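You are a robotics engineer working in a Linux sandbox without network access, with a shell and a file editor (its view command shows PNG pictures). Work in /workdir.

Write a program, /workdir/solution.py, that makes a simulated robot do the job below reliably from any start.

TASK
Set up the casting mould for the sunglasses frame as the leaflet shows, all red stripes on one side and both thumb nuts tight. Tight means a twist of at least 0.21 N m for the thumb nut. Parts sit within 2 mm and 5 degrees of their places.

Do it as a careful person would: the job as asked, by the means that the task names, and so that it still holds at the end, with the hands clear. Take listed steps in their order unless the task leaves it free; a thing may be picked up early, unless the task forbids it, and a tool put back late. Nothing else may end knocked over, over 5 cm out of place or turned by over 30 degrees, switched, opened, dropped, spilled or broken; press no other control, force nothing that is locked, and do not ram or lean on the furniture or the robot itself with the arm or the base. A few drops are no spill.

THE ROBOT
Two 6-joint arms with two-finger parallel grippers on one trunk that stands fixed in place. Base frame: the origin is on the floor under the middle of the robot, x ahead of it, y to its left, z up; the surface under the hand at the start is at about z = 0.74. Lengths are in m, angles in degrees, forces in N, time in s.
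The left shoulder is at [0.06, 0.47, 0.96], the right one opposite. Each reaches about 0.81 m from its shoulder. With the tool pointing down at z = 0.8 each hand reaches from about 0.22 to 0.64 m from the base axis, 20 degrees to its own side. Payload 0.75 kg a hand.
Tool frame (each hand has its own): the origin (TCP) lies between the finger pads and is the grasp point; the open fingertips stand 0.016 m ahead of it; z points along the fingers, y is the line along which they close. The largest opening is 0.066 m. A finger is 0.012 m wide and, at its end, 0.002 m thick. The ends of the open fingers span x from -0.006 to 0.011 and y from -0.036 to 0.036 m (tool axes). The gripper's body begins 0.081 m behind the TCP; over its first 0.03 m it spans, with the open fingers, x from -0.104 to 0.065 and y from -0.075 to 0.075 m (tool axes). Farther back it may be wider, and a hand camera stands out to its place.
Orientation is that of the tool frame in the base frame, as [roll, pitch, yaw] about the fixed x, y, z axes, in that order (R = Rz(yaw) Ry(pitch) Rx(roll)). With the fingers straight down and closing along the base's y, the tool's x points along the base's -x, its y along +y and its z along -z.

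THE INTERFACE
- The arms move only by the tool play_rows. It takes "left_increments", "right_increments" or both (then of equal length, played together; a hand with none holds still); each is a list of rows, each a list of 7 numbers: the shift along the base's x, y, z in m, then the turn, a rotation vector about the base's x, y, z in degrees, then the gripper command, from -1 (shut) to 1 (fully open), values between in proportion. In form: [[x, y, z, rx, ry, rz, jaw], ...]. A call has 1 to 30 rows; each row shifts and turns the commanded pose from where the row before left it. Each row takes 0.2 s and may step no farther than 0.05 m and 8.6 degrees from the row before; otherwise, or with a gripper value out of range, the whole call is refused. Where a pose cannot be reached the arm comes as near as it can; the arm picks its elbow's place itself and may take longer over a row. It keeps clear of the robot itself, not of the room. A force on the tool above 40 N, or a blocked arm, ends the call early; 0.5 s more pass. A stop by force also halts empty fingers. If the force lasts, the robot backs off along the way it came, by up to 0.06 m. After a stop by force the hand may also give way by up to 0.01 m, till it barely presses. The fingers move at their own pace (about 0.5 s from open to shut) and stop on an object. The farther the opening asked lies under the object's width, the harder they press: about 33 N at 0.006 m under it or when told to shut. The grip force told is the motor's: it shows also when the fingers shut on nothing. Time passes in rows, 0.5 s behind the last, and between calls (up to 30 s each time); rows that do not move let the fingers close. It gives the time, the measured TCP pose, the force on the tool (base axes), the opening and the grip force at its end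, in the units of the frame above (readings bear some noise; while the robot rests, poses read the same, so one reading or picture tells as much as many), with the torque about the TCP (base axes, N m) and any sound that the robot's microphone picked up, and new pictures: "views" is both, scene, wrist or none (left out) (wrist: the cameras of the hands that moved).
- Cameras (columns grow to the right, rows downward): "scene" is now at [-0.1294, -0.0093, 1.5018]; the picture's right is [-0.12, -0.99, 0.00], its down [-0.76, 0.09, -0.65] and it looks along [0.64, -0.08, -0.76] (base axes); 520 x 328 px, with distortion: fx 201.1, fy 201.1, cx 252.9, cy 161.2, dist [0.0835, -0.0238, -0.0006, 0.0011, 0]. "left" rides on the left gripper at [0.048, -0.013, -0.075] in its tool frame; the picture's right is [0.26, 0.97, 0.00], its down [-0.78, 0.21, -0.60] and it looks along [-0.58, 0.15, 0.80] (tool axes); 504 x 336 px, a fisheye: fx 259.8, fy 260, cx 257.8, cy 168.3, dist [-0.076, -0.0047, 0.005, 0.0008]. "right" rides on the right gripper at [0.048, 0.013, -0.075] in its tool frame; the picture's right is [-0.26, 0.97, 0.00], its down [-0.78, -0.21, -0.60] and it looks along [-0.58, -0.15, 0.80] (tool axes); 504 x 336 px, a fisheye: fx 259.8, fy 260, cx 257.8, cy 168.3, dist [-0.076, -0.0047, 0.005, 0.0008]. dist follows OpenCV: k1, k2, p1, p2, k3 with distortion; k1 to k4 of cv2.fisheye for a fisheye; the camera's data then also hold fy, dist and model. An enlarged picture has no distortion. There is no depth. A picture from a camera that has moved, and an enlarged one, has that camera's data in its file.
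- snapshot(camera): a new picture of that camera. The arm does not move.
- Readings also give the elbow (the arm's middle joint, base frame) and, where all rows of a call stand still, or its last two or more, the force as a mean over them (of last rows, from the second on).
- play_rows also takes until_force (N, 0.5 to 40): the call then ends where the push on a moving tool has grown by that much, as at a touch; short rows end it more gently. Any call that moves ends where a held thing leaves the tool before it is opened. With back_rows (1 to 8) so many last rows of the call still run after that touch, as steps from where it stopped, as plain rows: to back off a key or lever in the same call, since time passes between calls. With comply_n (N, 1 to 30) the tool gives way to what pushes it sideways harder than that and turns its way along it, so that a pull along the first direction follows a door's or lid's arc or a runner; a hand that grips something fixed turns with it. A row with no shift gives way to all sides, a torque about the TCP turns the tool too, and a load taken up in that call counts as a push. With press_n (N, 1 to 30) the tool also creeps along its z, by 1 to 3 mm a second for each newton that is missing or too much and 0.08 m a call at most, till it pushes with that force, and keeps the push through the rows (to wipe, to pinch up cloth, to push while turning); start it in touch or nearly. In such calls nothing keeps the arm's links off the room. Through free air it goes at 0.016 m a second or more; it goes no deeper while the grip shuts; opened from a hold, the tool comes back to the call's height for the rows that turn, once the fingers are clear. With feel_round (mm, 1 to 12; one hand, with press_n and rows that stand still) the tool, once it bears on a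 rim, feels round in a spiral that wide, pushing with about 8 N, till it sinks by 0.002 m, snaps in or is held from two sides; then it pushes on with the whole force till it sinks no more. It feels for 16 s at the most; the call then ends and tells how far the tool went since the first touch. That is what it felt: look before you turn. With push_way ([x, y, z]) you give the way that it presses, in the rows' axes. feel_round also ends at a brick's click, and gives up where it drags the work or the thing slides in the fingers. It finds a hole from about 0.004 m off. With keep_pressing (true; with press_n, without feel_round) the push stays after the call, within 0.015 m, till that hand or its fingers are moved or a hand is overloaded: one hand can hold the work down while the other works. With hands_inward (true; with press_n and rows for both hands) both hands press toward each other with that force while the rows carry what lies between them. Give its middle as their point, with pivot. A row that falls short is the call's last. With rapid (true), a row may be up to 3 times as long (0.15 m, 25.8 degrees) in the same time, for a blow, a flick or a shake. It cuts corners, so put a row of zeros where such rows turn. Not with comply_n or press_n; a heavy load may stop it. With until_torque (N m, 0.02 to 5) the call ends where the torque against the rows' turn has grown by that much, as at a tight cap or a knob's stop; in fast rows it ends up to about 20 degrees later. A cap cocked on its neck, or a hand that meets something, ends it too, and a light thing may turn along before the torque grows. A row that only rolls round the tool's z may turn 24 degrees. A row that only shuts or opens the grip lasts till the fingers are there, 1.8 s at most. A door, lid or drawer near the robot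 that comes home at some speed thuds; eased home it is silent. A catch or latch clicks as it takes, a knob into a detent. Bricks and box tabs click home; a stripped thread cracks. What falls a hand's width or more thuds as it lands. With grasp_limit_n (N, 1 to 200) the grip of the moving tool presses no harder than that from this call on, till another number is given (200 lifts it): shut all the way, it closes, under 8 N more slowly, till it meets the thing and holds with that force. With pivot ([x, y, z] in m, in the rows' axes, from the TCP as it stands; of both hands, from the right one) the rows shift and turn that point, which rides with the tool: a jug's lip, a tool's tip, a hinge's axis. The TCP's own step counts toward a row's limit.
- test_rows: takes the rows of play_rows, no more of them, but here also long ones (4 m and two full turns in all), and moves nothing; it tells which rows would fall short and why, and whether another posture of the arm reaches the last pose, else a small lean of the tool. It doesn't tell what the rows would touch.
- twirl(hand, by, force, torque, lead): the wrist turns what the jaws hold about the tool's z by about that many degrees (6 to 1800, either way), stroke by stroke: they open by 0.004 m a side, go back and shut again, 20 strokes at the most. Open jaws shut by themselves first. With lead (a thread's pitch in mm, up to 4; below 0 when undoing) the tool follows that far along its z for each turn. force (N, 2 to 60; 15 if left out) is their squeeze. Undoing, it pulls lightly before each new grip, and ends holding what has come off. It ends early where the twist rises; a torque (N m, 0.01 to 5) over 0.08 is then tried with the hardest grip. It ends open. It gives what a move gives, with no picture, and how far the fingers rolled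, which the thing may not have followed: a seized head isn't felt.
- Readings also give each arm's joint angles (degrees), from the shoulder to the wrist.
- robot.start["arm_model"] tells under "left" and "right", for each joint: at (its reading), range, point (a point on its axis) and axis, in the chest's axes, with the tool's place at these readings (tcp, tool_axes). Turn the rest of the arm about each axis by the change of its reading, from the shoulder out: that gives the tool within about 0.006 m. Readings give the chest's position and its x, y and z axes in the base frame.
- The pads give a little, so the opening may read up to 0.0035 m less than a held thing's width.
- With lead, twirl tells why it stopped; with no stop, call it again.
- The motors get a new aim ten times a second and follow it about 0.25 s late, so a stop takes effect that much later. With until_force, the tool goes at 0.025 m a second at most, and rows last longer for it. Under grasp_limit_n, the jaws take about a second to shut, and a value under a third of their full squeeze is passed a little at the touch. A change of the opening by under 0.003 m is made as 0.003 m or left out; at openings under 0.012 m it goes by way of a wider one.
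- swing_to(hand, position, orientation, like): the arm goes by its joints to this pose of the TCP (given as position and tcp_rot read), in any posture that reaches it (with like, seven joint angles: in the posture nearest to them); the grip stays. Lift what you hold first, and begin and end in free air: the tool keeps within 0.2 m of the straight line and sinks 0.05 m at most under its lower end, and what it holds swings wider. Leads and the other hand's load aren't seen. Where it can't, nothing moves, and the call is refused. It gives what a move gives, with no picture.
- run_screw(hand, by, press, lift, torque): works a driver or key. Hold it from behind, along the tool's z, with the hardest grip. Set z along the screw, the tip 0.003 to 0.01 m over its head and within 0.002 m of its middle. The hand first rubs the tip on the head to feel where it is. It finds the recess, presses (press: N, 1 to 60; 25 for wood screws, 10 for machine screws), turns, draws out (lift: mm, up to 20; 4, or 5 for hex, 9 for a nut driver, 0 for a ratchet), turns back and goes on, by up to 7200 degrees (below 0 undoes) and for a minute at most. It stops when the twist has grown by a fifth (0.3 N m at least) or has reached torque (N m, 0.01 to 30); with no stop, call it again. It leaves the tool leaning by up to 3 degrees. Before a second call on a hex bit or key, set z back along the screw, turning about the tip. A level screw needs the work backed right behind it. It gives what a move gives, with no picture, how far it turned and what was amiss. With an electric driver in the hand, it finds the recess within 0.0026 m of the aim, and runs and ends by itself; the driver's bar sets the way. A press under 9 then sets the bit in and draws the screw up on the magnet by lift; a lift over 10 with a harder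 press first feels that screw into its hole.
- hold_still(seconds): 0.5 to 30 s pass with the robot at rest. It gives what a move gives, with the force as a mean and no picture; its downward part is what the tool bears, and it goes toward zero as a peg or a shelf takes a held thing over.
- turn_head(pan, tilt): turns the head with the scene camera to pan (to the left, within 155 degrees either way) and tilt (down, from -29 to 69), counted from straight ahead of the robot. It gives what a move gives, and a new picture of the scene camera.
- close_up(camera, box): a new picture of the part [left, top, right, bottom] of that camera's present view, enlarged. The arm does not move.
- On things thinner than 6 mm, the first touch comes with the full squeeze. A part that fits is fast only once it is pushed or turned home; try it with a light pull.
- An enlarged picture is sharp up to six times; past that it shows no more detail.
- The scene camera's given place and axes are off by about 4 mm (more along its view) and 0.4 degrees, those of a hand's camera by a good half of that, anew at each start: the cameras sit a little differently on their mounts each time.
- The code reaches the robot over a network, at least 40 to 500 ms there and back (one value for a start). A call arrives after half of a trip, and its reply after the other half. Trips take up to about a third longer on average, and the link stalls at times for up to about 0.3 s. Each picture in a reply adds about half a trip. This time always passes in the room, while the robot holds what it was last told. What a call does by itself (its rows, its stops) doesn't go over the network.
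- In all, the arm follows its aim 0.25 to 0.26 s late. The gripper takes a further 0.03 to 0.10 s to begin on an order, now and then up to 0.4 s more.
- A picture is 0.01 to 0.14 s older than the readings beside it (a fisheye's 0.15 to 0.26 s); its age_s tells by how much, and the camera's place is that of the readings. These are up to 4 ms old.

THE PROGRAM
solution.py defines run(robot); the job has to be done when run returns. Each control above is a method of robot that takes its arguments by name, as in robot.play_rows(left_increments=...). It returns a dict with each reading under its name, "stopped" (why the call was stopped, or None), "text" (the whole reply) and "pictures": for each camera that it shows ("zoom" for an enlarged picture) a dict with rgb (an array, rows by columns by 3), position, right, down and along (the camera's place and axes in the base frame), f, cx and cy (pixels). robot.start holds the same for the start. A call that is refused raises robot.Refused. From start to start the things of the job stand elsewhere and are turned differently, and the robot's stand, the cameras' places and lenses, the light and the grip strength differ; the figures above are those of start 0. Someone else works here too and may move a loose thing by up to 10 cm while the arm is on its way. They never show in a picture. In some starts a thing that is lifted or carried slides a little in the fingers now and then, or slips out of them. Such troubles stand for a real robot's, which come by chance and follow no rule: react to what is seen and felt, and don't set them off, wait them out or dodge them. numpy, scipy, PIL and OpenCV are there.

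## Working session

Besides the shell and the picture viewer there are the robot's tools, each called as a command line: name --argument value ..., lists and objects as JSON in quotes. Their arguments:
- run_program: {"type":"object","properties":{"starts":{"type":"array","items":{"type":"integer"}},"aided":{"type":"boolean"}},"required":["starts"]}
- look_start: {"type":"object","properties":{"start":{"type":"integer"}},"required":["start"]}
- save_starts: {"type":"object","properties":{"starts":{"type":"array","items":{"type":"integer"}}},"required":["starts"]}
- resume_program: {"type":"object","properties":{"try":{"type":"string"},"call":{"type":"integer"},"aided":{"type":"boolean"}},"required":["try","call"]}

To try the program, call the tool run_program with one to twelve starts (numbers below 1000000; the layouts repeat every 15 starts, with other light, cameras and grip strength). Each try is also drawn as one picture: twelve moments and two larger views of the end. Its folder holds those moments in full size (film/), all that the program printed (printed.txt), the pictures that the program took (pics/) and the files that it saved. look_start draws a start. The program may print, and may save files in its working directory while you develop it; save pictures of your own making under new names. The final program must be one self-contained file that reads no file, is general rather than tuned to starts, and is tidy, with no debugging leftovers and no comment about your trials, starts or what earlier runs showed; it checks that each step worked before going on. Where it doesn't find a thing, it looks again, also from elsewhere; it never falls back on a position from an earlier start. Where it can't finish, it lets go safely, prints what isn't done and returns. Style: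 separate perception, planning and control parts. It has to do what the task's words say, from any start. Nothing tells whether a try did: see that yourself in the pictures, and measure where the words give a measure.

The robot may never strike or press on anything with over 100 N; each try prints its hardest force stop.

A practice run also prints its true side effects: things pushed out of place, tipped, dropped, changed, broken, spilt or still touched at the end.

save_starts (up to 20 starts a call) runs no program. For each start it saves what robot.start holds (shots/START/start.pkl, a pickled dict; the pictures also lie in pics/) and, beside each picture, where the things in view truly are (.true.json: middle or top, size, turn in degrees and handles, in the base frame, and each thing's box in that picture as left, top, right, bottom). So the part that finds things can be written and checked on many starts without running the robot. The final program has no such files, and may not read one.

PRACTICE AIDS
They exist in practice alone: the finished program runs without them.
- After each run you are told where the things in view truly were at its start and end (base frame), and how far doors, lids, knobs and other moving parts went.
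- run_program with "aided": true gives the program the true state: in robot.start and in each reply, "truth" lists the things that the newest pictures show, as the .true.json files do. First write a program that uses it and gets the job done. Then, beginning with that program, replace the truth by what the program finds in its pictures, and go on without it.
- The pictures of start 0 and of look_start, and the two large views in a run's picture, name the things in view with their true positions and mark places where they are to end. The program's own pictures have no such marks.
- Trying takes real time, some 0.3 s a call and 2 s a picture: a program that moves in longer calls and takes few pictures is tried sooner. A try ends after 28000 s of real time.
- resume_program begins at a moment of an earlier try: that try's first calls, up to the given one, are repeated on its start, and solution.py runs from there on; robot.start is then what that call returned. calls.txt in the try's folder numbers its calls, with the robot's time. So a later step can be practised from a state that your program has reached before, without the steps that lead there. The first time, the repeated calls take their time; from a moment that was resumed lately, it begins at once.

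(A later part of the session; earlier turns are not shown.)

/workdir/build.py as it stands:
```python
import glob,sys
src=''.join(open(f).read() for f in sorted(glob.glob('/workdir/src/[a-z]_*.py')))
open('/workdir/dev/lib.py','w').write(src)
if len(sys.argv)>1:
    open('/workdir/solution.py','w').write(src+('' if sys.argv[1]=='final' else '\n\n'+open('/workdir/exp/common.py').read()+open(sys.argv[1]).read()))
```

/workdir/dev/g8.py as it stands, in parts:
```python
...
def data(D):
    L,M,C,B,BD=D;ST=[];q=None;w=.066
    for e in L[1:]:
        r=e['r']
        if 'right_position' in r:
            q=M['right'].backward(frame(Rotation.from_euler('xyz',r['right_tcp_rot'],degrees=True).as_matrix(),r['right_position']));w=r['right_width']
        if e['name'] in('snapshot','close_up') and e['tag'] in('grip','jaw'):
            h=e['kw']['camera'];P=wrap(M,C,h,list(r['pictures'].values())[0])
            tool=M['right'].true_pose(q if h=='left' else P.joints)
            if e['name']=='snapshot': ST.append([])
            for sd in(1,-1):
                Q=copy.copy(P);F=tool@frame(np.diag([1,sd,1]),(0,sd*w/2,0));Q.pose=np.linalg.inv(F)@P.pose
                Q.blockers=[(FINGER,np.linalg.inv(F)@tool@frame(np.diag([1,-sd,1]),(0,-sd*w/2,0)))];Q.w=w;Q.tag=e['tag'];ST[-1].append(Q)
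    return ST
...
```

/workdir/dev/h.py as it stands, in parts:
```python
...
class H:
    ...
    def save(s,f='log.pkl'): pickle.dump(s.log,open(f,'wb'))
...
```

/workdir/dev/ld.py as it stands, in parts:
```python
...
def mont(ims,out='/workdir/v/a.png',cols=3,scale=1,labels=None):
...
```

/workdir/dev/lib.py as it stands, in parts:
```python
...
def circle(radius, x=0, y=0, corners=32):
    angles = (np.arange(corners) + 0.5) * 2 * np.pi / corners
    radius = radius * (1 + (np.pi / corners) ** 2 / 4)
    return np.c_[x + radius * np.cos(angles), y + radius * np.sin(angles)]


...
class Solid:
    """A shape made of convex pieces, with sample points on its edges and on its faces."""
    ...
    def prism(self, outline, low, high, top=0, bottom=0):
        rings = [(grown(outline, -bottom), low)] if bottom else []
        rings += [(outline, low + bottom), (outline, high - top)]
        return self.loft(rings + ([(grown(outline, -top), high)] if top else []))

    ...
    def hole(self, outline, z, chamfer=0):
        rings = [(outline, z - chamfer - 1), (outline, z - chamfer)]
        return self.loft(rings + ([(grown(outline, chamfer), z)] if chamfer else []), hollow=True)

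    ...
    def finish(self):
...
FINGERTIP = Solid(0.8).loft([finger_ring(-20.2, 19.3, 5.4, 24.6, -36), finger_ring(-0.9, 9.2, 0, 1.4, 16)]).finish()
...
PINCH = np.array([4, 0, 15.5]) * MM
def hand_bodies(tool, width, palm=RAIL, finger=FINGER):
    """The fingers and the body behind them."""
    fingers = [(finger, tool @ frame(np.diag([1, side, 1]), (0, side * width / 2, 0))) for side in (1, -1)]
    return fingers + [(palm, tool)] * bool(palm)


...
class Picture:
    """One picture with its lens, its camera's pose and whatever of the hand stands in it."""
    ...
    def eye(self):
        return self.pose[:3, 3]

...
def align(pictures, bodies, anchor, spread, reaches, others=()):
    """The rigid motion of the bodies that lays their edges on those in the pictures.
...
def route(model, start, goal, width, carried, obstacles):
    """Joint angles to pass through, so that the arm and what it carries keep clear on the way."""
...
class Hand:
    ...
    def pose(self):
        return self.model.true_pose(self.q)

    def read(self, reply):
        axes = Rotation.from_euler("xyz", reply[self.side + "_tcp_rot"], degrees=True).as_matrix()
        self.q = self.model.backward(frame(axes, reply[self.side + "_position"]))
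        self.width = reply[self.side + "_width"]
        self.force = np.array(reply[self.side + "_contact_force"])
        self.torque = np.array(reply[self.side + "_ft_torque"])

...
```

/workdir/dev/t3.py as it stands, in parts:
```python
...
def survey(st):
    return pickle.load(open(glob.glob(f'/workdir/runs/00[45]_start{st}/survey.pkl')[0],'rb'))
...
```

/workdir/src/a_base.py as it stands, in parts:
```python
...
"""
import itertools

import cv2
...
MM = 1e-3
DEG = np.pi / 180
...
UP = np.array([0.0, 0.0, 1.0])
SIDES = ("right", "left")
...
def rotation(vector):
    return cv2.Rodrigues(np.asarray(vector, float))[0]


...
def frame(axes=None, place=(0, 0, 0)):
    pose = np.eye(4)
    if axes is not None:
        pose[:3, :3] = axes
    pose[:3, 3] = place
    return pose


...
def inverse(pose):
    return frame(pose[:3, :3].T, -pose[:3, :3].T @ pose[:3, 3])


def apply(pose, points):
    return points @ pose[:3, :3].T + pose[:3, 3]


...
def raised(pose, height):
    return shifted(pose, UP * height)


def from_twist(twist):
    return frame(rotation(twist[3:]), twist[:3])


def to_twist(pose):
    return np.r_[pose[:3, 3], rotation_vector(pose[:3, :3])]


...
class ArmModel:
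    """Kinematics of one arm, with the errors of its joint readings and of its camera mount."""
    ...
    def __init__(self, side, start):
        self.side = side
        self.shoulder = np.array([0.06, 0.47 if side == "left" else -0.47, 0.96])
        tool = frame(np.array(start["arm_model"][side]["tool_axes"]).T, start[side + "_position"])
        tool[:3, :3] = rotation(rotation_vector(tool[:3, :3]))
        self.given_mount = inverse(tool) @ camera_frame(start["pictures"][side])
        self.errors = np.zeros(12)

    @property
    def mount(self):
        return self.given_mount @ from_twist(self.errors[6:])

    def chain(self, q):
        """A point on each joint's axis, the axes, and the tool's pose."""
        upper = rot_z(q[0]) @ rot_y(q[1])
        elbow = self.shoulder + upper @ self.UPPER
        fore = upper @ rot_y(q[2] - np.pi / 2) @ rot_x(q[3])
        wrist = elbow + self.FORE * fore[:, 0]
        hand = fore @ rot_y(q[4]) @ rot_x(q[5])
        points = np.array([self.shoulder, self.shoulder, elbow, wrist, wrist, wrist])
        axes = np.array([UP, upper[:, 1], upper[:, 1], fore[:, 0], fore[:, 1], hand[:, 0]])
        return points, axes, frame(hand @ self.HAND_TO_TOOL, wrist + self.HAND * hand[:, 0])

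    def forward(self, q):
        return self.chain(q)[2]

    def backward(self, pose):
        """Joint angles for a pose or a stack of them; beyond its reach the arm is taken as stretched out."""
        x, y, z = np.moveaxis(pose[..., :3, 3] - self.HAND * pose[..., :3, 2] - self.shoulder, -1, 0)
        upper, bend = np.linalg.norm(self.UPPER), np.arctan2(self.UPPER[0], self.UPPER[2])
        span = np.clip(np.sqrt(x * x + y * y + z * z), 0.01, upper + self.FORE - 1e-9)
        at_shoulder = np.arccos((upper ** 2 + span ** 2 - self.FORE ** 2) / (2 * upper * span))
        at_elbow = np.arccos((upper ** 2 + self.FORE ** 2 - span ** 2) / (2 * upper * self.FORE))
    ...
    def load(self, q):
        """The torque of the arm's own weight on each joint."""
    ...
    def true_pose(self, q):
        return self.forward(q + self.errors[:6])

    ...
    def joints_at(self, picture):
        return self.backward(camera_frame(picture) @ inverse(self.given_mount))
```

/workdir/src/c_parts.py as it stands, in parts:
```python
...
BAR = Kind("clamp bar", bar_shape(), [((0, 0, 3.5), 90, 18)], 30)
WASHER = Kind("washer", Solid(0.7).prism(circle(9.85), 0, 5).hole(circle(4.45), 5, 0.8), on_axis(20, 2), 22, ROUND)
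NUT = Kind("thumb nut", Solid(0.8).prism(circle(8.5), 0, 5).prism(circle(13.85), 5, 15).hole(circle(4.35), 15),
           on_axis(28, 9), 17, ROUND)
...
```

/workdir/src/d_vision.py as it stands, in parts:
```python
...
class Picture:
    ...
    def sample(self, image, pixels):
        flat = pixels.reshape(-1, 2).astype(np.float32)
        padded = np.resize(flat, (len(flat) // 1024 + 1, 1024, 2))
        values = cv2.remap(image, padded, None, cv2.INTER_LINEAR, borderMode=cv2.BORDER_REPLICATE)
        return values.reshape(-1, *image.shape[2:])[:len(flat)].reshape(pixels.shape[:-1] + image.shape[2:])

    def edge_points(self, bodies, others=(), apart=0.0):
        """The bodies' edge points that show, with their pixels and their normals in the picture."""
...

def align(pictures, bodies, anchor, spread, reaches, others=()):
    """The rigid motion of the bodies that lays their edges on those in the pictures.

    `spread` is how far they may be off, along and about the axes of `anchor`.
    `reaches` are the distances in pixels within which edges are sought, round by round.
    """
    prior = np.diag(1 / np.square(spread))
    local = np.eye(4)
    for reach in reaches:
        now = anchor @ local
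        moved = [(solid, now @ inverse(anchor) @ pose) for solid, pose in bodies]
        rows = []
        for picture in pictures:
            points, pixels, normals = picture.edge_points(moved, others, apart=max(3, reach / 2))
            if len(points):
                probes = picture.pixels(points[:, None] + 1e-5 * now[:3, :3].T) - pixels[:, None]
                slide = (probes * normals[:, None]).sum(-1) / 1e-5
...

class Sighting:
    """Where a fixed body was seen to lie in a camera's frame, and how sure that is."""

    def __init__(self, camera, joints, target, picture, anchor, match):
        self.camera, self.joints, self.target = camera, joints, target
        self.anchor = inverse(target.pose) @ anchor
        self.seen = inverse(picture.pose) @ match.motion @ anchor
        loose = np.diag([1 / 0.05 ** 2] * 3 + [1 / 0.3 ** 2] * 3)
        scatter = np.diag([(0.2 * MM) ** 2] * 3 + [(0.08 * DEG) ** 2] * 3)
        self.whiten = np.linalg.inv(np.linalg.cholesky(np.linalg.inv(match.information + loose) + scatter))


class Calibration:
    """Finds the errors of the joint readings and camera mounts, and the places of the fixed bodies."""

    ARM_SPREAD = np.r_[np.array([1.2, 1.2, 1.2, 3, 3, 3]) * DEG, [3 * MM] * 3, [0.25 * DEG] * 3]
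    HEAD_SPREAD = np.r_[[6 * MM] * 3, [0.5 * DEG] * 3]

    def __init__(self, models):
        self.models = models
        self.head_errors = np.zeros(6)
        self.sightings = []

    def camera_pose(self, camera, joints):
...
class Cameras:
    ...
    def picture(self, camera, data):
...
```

View /workdir/v/a.png

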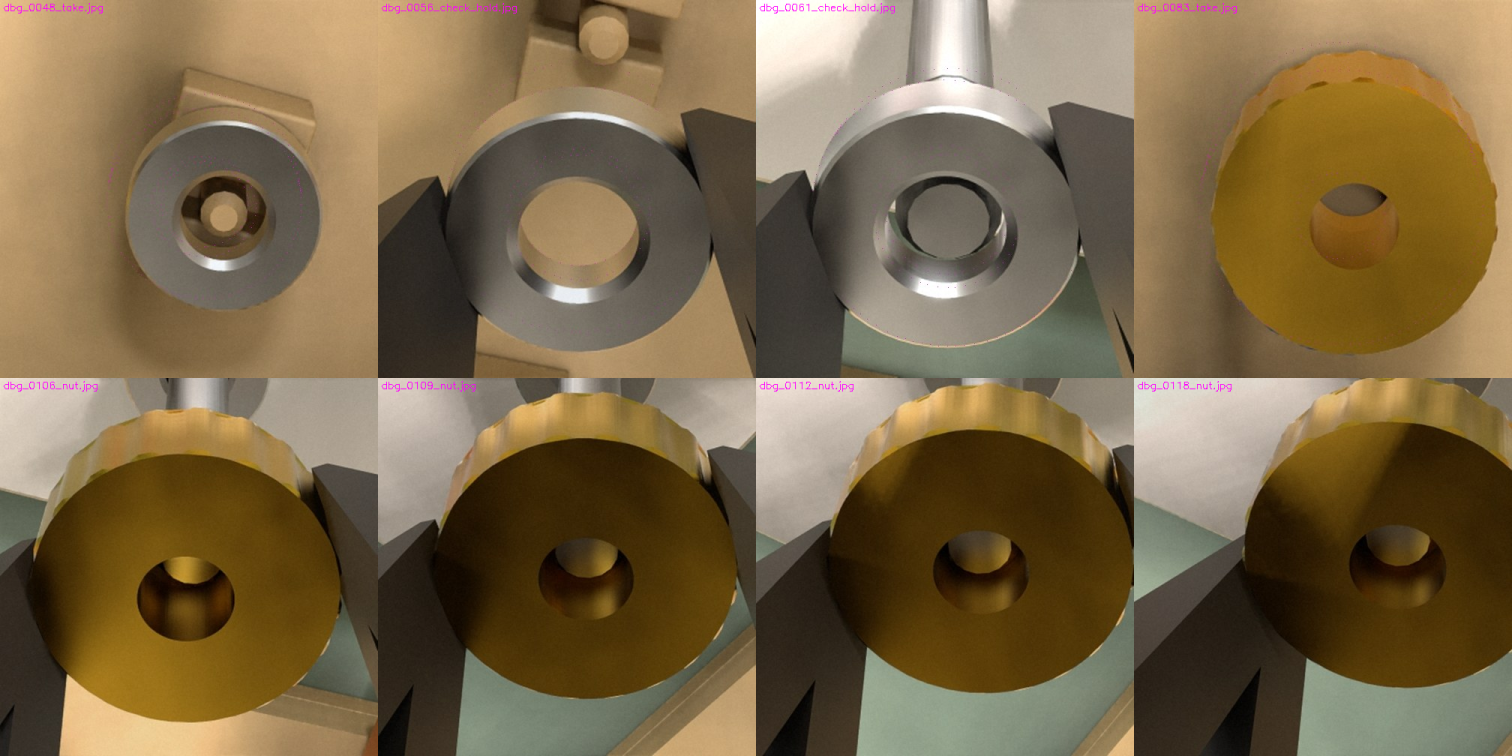

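```bash
cd /workdir && ls runs/012_start2/film; python3 -c "
from PIL import Image
im=Image.open('runs/012_start2/film.png');print(im.size)
w,h=im.size
im.crop((0,int(h*.58),w,h)).save('v/a.png')"; cat runs/012_start2/printed.txt | head
```

```text
00_0s.png
01_17s.png
02_43s.png
03_67s.png
04_88s.png
05_113s.png
06_128s.png
07_152s.png
08_179s.png
09_238s.png
10_320s.png
11_358s.png
(1280, 1000)
```

View /workdir/v/a.png

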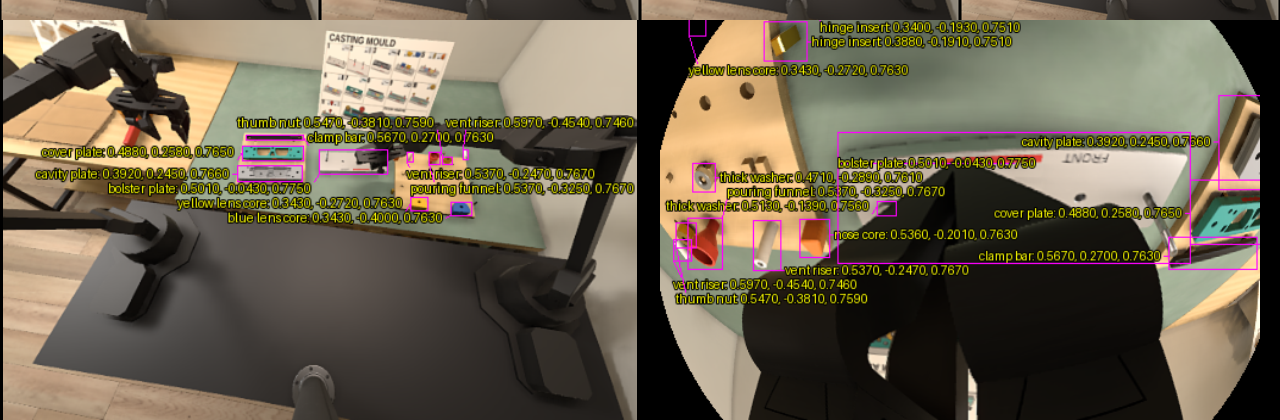

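```bash
cd /workdir
cat dev/t3.py dev/p1.py dev/hints.py; python3 - <<'E'
import pickle,glob,numpy as np
H=pickle.load(open('dev/hints.pkl','rb'))
for k in sorted(H):
    h=H[k];print(k,np.round(h['bolster'],3),len(h['things']),[(t['name'].split()[-1],t['centre'],t['yaw']) for t in h['things'] if t['name'] in('cover plate','clamp bar')],[(t['name'][:7],t['centre'],t['tilt']) for t in h['things'] if t['tilt']>5])
S=pickle.load(open(glob.glob('runs/004_start0/survey.pkl')[0],'rb'));print(type(S),len(S))
E
```

```text
from ld import *; from lib import *
import pickle,glob
def survey(st):
    return pickle.load(open(glob.glob(f'/workdir/runs/00[45]_start{st}/survey.pkl')[0],'rb'))
if 0:
    s=survey(0);print(type(s),[k for k in s] if isinstance(s,dict) else [type(x) for x in s])
import json
def truth(st):
    tr={}
    for f in glob.glob(f'/workdir/shots/{st}/pics/*.true.json'):
        for t in json.load(open(f))['things']: tr[(t['name'],tuple(t['centre']))]=t
    for r in survey(st):
        for t in r.get('truth',[]): tr[(t['name'],tuple(t['centre']))]=t
    return list(tr.values())
import time;from ld import *
exec(open('/workdir/solution.py').read())
H=pickle.load(open('hints.pkl','rb'))
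class R:
    def note(s,*a): print(*a)
    def mark(s,**k): pass
    def play_rows(s,**k): return {**s.start,'stopped':None}
for st in(0,4):
    r=R();r.start=pickle.load(open(f'/workdir/shots/{st}/start.pkl','rb'));r.start['truth']=H[st]['things']
    Calibration.misfit=lambda *a:0
    if st==4: instrument=lambda r:0
    k,J=setup(r,(0,0))
    for kind,x,y,z in LEAFLET:
        seat=J.bolster.pose@frame(None,np.array([x,y,z])*MM);c=[t for t in J.loose if t.kind is kind]
        if not c: continue
        T_=min(c,key=lambda t:t.tilt);t0=time.time()
        try:
          for leg in range(3):
            mv=J.plan(T_,seat);T_.pose=mv.end
            if mv.final: break
        except Trouble as e: print(e)
        T_.pose=seat;J.loose.remove(T_);J.mould.append(T_);print('   %.1fs'%(time.time()-t0))
from t3 import *
H={}
BX={0:(.529,-.045),1:(.479,-.095),2:(.479,-.045),3:(.629,-.045),11:(.579,-.095),13:(.508,-.046)}
for k,vs in{0:(5,7,8,9),1:(6,10),2:(4,14),11:(12,)}.items():
    for v in vs: BX[v]=BX[k]
for st in range(15):
    T=[]
    for t in truth(st):
        if not any(u['name']==t['name'] and np.linalg.norm(np.subtract(u['centre'],t['centre']))<.006 for u in T): T.append(t)
    H[st]=dict(bolster=BX[st],board=(BX[st][0]-(.075 if st==3 else .03),BX[st][1]-.28),things=T)
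pickle.dump(H,open('hints.pkl','wb'))
for st in(0,2,4): print(st,[(t['name'],t['centre'],t['yaw']) for t in H[st]['things']])
0 [ 0.529 -0.045] 19 [('plate', [0.529, 0.258, 0.765], -105.0), ('bar', [0.606, 0.237, 0.763], -105.0)] []
1 [ 0.479 -0.095] 18 [('plate', [0.45, 0.187, 0.765], -97.0), ('bar', [0.53, 0.178, 0.763], -97.0)] [('hinge i', [0.435, -0.231, 0.745], 90), ('core pi', [0.478, -0.506, 0.751], 48), ('core pi', [0.378, -0.506, 0.752], 45)]
2 [ 0.479 -0.045] 19 [('plate', [0.488, 0.258, 0.765], -82.0), ('bar', [0.567, 0.27, 0.763], -82.0)] [('vent ri', [0.597, -0.454, 0.746], 90)]
3 [ 0.629 -0.045] 18 [('plate', [0.603, 0.232, 0.765], -91.0), ('bar', [0.683, 0.231, 0.763], -91.0)] []
4 [ 0.479 -0.045] 18 [('plate', [0.481, 0.248, 0.765], -79.0), ('bar', [0.559, 0.262, 0.763], -79.0)] [('vent ri', [0.597, -0.338, 0.746], 90)]
5 [ 0.529 -0.045] 19 [('plate', [0.519, 0.242, 0.765], -100.0), ('bar', [0.598, 0.228, 0.763], -100.0)] [('blue le', [0.364, -0.425, 0.76], 22), ('nose co', [0.499, -0.481, 0.747], 90), ('thumb n', [0.634, -0.388, 0.752], 51)]
6 [ 0.479 -0.095] 19 [('plate', [0.457, 0.217, 0.765], -66.0), ('bar', [0.53, 0.249, 0.763], -66.0)] [('vent ri', [0.508, -0.23, 0.754], 59), ('core pi', [0.326, -0.506, 0.751], 48), ('pouring', [0.605, -0.349, 0.752], 70), ('thumb n', [0.584, -0.476, 0.752], 49)]
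7 [ 0.529 -0.045] 16 [('plate', [0.542, 0.274, 0.765], -81.0), ('bar', [0.621, 0.286, 0.763], -81.0)] [('blue le', [0.5, -0.463, 0.758], 27), ('nose co', [0.649, -0.252, 0.747], 90), ('vent ri', [0.647, -0.402, 0.746], 90)]
8 [ 0.529 -0.045] 17 [('plate', [0.542, 0.234, 0.765], -90.0), ('bar', [0.622, 0.234, 0.763], -90.0)] [('nose co', [0.655, -0.257, 0.747], 90), ('vent ri', [0.634, -0.179, 0.746], 90), ('core pi', [0.556, -0.457, 0.751], 49), ('pouring', [0.501, -0.48, 0.752], 70)]
9 [ 0.529 -0.045] 19 [('plate', [0.522, 0.269, 0.765], -66.0), ('bar', [0.595, 0.301, 0.763], -66.0)] [('nose co', [0.389, -0.471, 0.747], 90), ('vent ri', [0.573, -0.184, 0.746], 90), ('vent ri', [0.527, -0.473, 0.746], 90), ('thumb n', [0.633, -0.377, 0.752], 52)]
10 [ 0.479 -0.095] 16 [('plate', [0.453, 0.226, 0.765], -69.0), ('bar', [0.528, 0.254, 0.763], -69.0)] []
11 [ 0.579 -0.095] 17 [('plate', [0.575, 0.197, 0.765], -106.0), ('bar', [0.651, 0.174, 0.763], -106.0)] [('nose co', [0.467, -0.521, 0.75], 90), ('vent ri', [0.48, -0.226, 0.746], 90)]
12 [ 0.579 -0.095] 22 [('plate', [0.599, 0.212, 0.765], -101.0), ('bar', [0.678, 0.197, 0.763], -101.0)] [('nose co', [0.501, -0.228, 0.75], 90), ('pouring', [0.557, -0.524, 0.752], 70), ('thumb n', [0.413, -0.389, 0.75], 29), ('hinge i', [0.637, -0.235, 0.745], 90)]
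13 [ 0.508 -0.046] 18 [('plate', [0.522, 0.241, 0.765], -93.0), ('bar', [0.602, 0.237, 0.763], -93.0)] [('nose co', [0.456, -0.174, 0.75], 90), ('vent ri', [0.527, -0.477, 0.746], 90)]
14 [ 0.479 -0.045] 16 [('plate', [0.482, 0.268, 0.765], -79.0), ('bar', [0.561, 0.284, 0.763], -79.0)] [('vent ri', [0.458, -0.473, 0.746], 90)]
<class 'list'> 4
```

```bash
cd /workdir/dev && python3 - <<'E'
from t3 import *
s=survey(6)
ims=[]
for r in s:
    for k,p in r.get('pictures',{}).items(): print(k,p['rgb'].shape,np.round(p['position'],2),round(p['f']));ims.append(p['rgb'])
import glob,json
L=[]
for st in (0,3,6,11):
    S=pickle.load(open(f'/workdir/shots/{st}/start.pkl','rb'));L.append(S['pictures']['scene']['rgb']);print(st,S['pictures']['scene']['position'],S['pictures']['scene']['f'],S['right_position'],S['left_position'],[ (k,v) for k,v in S.items() if 'head' in k])
mont(ims+L[1:],cols=3)
E
```

```text
scene (328, 520, 3) [-0.13 -0.    1.5 ] 204
zoom (327, 520, 3) [-0.13 -0.    1.5 ] 1065
zoom (327, 520, 3) [-0.13 -0.    1.5 ] 1176
zoom (327, 520, 3) [-0.13 -0.    1.5 ] 1064
0 [-0.129 -0.009  1.502] 201.1 [0.4423, -0.389, 1.0594] [0.2896, 0.0183, 1.0423] [('head pan, tilt', [-6.8, 49.6])]
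3 [-0.118 -0.011  1.524] 221.8 [0.4072, -0.3196, 1.017] [0.2889, -0.0098, 0.9522] [('head pan, tilt', [-7.0, 34.3])]
6 [-0.141 -0.008  1.488] 204.2 [0.3119, -0.3945, 1.0129] [0.3541, 0.0113, 0.9772] [('head pan, tilt', [-7.0, 60.2])]
11 [-0.129  0.003  1.501] 264.3 [0.3722, -0.3601, 1.0218] [0.3536, 0.0263, 1.0256] [('head pan, tilt', [2.3, 50.1])]
```

View /workdir/v/a.png

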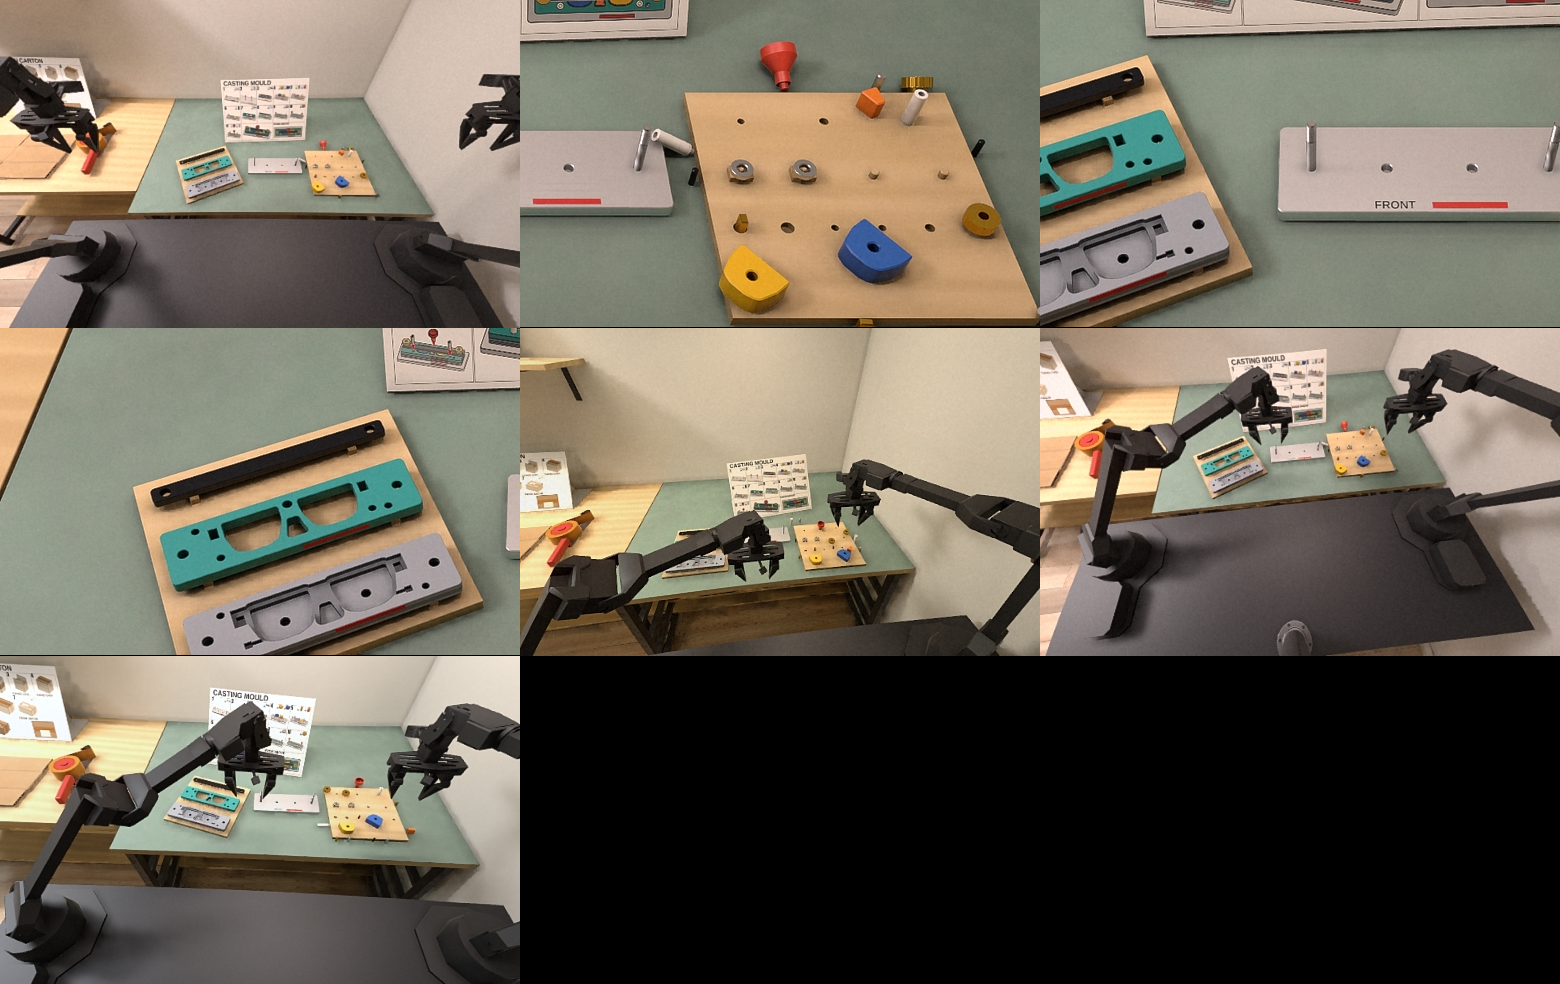

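```bash
cd /workdir/dev && cat > m1.py <<'E'
from ld import *; from lib import *
import pickle
for st in (0,2,4):
    L=load(12,st);S=dict(L[0]['r']);E=[e['errors'] for e in L if 'errors' in e][0]
    for side in SIDES:
        m=ArmModel(side,S);out=[]
        w=.066
        for e in L:
            w=e['r'].get(side+'_width',w)
            p=e['r'].get('pictures',{}).get(side)
            if p is None or e['tag']!='cal': continue
            P=Picture({**p,'rgb':p['rgb']},m.given_mount)
            mt=align([P],hand_bodies(np.eye(4),w,None,FINGERTIP),frame(None,PINCH),np.r_[[4*MM]*3,[.05*DEG]*3],(16,10,6,3))
            out.append(np.r_[(inverse(mt.motion)@m.given_mount-m.given_mount)[:3,3]/MM,mt.support,mt.count])
        out=np.array(out);print(st,side,np.median(out,0),out.std(0)[:3],'cal',(m.given_mount@from_twist(E[side][6:])-m.given_mount)[:3,3]/MM,E[side][9:]/DEG)
E
python3 m1.py
```

```text
0 right [  1.605   2.036  -4.965   0.509 742.   ] [0.033 0.02  0.093] cal [ 2.063  1.215 -4.693] [0.064 0.145 0.113]
0 left [  2.057   1.497  -1.937   0.529 742.   ] [0.052 0.01  0.215] cal [ 1.876  1.543 -3.283] [-0.093  0.11   0.056]
2 right [ -0.736   0.587   3.738   0.493 742.   ] [0.075 0.026 0.332] cal [-1.204  0.365  3.586] [0.103 0.104 0.042]
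2 left [  2.427   0.745  -0.333   0.523 742.   ] [0.027 0.012 0.083] cal [ 2.15   0.596 -1.178] [-0.267  0.209  0.137]
4 right [ -3.982  -2.744   1.215   0.524 742.   ] [0.032 0.02  0.151] cal [-4.207 -2.332 -0.017] [-0.016  0.195  0.191]
4 left [  0.737   1.593   0.255   0.534 742.   ] [0.037 0.015 0.162] cal [-0.372  1.616 -1.143] [-0.074  0.13   0.089]
```

```bash
cd /workdir && python3 - <<'E'
import re
p='src/a_base.py';s=open(p).read()
s=s.replace('''        self.errors = np.zeros(12)

    @property
    def mount(self):
        return self.given_mount @ from_twist(self.errors[6:])
''','''        self.seen_mount = self.given_mount
        self.errors = np.zeros(12)

    @property
    def mount(self):
        return self.seen_mount @ from_twist(self.errors[6:])
''')
s=s.replace('''def from_twist(twist):
    return frame(rotation(twist[3:]), twist[:3])
''','''def from_twist(twist):
    """The pose, or stack of poses, for a shift and a rotation vector."""
    pose = np.tile(np.eye(4), twist.shape[:-1] + (1, 1))
    pose[..., :3, :3] = Rotation.from_rotvec(twist[..., 3:]).as_matrix() if twist.ndim > 1 else rotation(twist[3:])
    pose[..., :3, 3] = twist[..., :3]
    return pose
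''')
s=s.replace('''    return points @ pose[:3, :3].T + pose[:3, 3]
''','''    """Points carried by a pose, or by each of a stack of poses."""
    if pose.ndim > 2:
        return points @ pose[:, :3, :3].transpose(0, 2, 1) + pose[:, None, :3, 3]
    return points @ pose[:3, :3].T + pose[:3, 3]
''')
open(p,'w').write(s)
p='src/d_vision.py';s=open(p).read()
s=s.replace("[3 * MM] * 3, [0.25 * DEG] * 3]","[0.6 * MM] * 3, [0.25 * DEG] * 3]")
s=s.replace('''    @property
    def eye(self):
        return self.pose[:3, 3]
''','''    @property
    def eye(self):
        return self.pose[:3, 3]

    @functools.cached_property
    def tints(self):
        """Redness, blueness and brightness, as logarithms."""
        logs = np.log(self.rgb + 8)
        return np.dstack([logs[..., 0] - logs[..., 1], logs[..., 2] - logs[..., 1], logs.mean(2)])

    @functools.cached_property
    def grain(self):
        """The direction of the edges, as a doubled angle, weighted by how clear they are."""
        across, down = (cv2.Sobel(self.rgb, cv2.CV_32F, *order, scale=1 / 8) for order in ((1, 0), (0, 1)))
        doubled = np.dstack([(across ** 2 - down ** 2).sum(2), 2 * (across * down).sum(2)])
        return doubled / ((across ** 2 + down ** 2).sum(2, keepdims=True) + 25)
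''')
s=s.replace('''def align(pictures, bodies, anchor, spread, reaches, others=()):
    """The rigid motion of the bodies that lays their edges on those in the pictures.

    `spread` is how far they may be off, along and about the axes of `anchor`.
    `reaches` are the distances in pixels within which edges are sought, round by round.
    """
    prior = np.diag(1 / np.square(spread))
    local = np.eye(4)
''','''def align(pictures, bodies, anchor, spread, reaches, others=(), local=np.eye(4)):
    """The rigid motion of the bodies, from a first guess on, that lays their edges on those in the pictures.

    `spread` is how far they may be off, along and about the axes of `anchor`.
    `reaches` are the distances in pixels within which edges are sought, round by round.
    """
    prior = np.diag(1 / np.square(spread))
''')
s=s.replace('''class Sighting:
''','''def distinct(twists, merit, apart, count):
    """The best few twists that lie apart from each other."""
    chosen = []
    while len(chosen) < count and np.isfinite(merit).any():
        chosen.append(twists[merit.argmax()])
        merit = np.where((np.abs(twists - chosen[-1]) < apart).all(1), -np.inf, merit)
    return np.array(chosen)


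def scan(picture, bodies, anchor, spread, others):
    """A few rough guesses at the bodies' motion, from a random search over the whole spread."""
    points, pixels, normals = picture.edge_points(bodies, others, apart=5)
    if len(points) < 8:
        return []
    some = np.linspace(0, len(points) - 1, min(len(points), 160)).astype(int)
    points, doubled = apply(inverse(anchor), points[some]), normals[some] @ [1, 1j]
    doubled = np.c_[(doubled ** 2).real, (doubled ** 2).imag]
    levers = np.abs(picture.pixels(apply(anchor @ from_twist(np.diag(spread)), points)) - pixels[some]).mean((1, 2))
    chance = np.random.default_rng(0)
    twists, blur = chance.normal(size=(1500, 6)) * spread, max(levers.max() / 3, 1.5)
    while True:
        grain = picture.sample(cv2.GaussianBlur(picture.grain, (0, 0), blur), picture.pixels(apply(anchor @ from_twist(twists), points)))
        merit = (grain * doubled).sum(2).mean(1)
        step = spread * np.minimum(blur / (levers + 1e-9), 0.6)
        best = distinct(twists, merit * np.exp(-0.01 * ((twists / spread) ** 2).sum(1)), spread * 2 * blur / (levers + 1e-9), 6)
        if blur < 2.2:
            return list(from_twist(best[:4]))
        twists, blur = np.r_[best, np.repeat(best, 120, 0) + chance.normal(size=(120 * len(best), 6)) * step], blur / 2


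def fit(pictures, bodies, anchor, spread, others=()):
    """The best match of the bodies within the spread; the first picture guides the search."""
    guesses = [np.eye(4)] + scan(pictures[0], bodies, anchor, spread, others)
    matches = [align(pictures, bodies, anchor, spread, (9, 5, 3), others, guess) for guess in guesses]
    most = max(match.count for match in matches) + 1
    return max(matches, key=lambda match: match.support * (match.count / most) ** 0.3
               - 0.002 * np.sum((to_twist(inverse(anchor) @ match.motion @ anchor) / spread) ** 2))


class Sighting:
''')
open(p,'w').write(s)
p='src/a_base.py';s=open(p).read()
s=s.replace("import itertools\n","import functools\nimport itertools\n")
open(p,'w').write(s)
p='src/c_parts.py';s=open(p).read()
s=s.replace("prism(circle(9.85), 0, 5).hole","prism(circle(10), 0, 5, 0.8, 0.8).hole")
open(p,'w').write(s)
E
python3 build.py && cd dev && cat > m2.py <<'E'
from ld import *; from lib import *
import pickle,time
def over(P,bodies,others=()):
    im=P.data['rgb'].copy();_,uv,_=P.edge_points(bodies,others)
    for u,v in uv: cv2.circle(im,(int(round(u)),int(round(v))),1,(255,0,255),-1)
    return im
L=load(12,2);S=L[0]['r'];E=[e['errors'] for e in L if 'errors' in e][0];m=ArmModel('right',S);m.errors=E['right']
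H=pickle.load(open('hints.pkl','rb'))[2]['things'];ims=[]
for n,kind,c in((48,WASHER,None),(83,NUT,None),(56,WASHER,1),(61,WASHER,1)):
    p=L[n]['r']['pictures']['zoom'];q=m.joints_at(p);w=[e['r']['right_width'] for e in L[:n] if 'right_width' in e['r']][-1];T=m.true_pose(q)
    P=Picture({**p,'rgb':p['rgb']},T@m.mount,hand_bodies(T,w))
    if c is None:
        t=min([t for t in H if kind.name.split()[-1] in t['name']],key=lambda t:np.linalg.norm(np.subtract(t['centre'],T[:3,3])));pose=frame(None,np.array(t['centre'])-kind.solid.middle);an=frame(None,t['centre']);sp=np.r_[3*MM,3*MM,1*MM,2*DEG,2*DEG,2*DEG]
    else:
        pose=frame(None,apply(T,PINCH)-UP*.002);an=T@frame(None,PINCH);sp=np.r_[2*MM,.7*MM,2*MM,3*DEG,8*DEG,3*DEG]
    t0=time.time();mt=fit([P],[(kind.solid,pose)],an,sp);t=to_twist(inverse(an)@mt.motion@an);print(t[:3]/MM,t[3:]/DEG,mt.support,mt.count,time.time()-t0)
    ims.append(over(P,[(kind.solid,mt.motion@pose)]))
mont(ims,cols=4,scale=.75)
E
python3 m2.py
```

```text
[2.665 0.244 1.837] [ 0.772  0.134 -0.129] 0.5026335579185128 309 0.09442329406738281
[ 2.739 -0.737  0.329] [ 0.272  0.144 -0.609] 0.6527837437248442 211 0.08254885673522949
[-0.971  0.256 -1.77 ] [ 0.113 -0.315  0.821] 0.4380101410822801 234 0.08002090454101562
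[-1.145  0.214 -1.467] [-0.633 -1.362  1.268] 0.47300579961872546 239 0.07842588424682617
```

View /workdir/v/a.png

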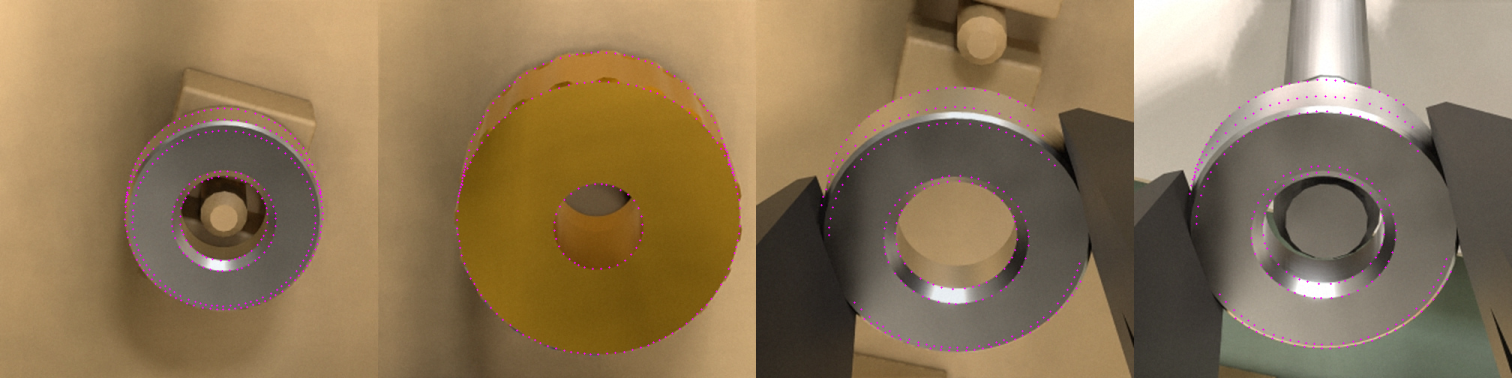

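```bash
cd /workdir/dev && cat > m3.py <<'E'
exec(open('m2.py').read().split("H=pickle")[0])
D=[]
for n,c in((48,None),(56,1),(61,1)):
    p=L[n]['r']['pictures']['zoom'];q=m.joints_at(p);w=[e['r']['right_width'] for e in L[:n] if 'right_width' in e['r']][-1];T=m.true_pose(q)
    P=Picture({**p,'rgb':p['rgb']},T@m.mount,hand_bodies(T,w))
    if c is None: pose=frame(None,(.471+.0026,-.289,.7595));an=raised(pose,.002) if 0 else None
    else: pose=frame(None,apply(T,PINCH)-UP*.002)
    D.append((P,pose))
H=pickle.load(open('hints.pkl','rb'))[2]['things'];T=D[0][0].pose
t=min([t for t in H if 'washer' in t['name']],key=lambda t:np.linalg.norm(np.subtract(t['centre'],T[:3,3])));D[0]=(D[0][0],frame(None,np.array(t['centre'])+[.0026,0,-.0015]))
def sc(x):
    s=Solid(0.7).prism(circle(x[0]),0,5,x[1],x[1]).hole(circle(x[2]),5,x[3]).finish();o=[]
    for P,pose in D:
        mt=fit([P],[(s,pose)],raised(pose,.004),np.r_[1*MM,1*MM,1*MM,1*DEG,1*DEG,1*DEG]);o.append(mt.support)
    return np.mean(o),o
x=np.array([10,.4,4.4,1.]);b=sc(x)[0]
for st in(.2,.1,.1,.05):
    for i in range(4):
        for d in(st,-st):
            y=x.copy();y[i]+=d;v=sc(y)[0]
            if v>b: b,x=v,y
print(x,sc(x))
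E
python3 m3.py
```

```text
[10.2  0.3  4.4  1. ] (np.float64(0.6652344422497117), [np.float64(0.6609857148381023), np.float64(0.643567285233549), np.float64(0.6911503266774839)])
```

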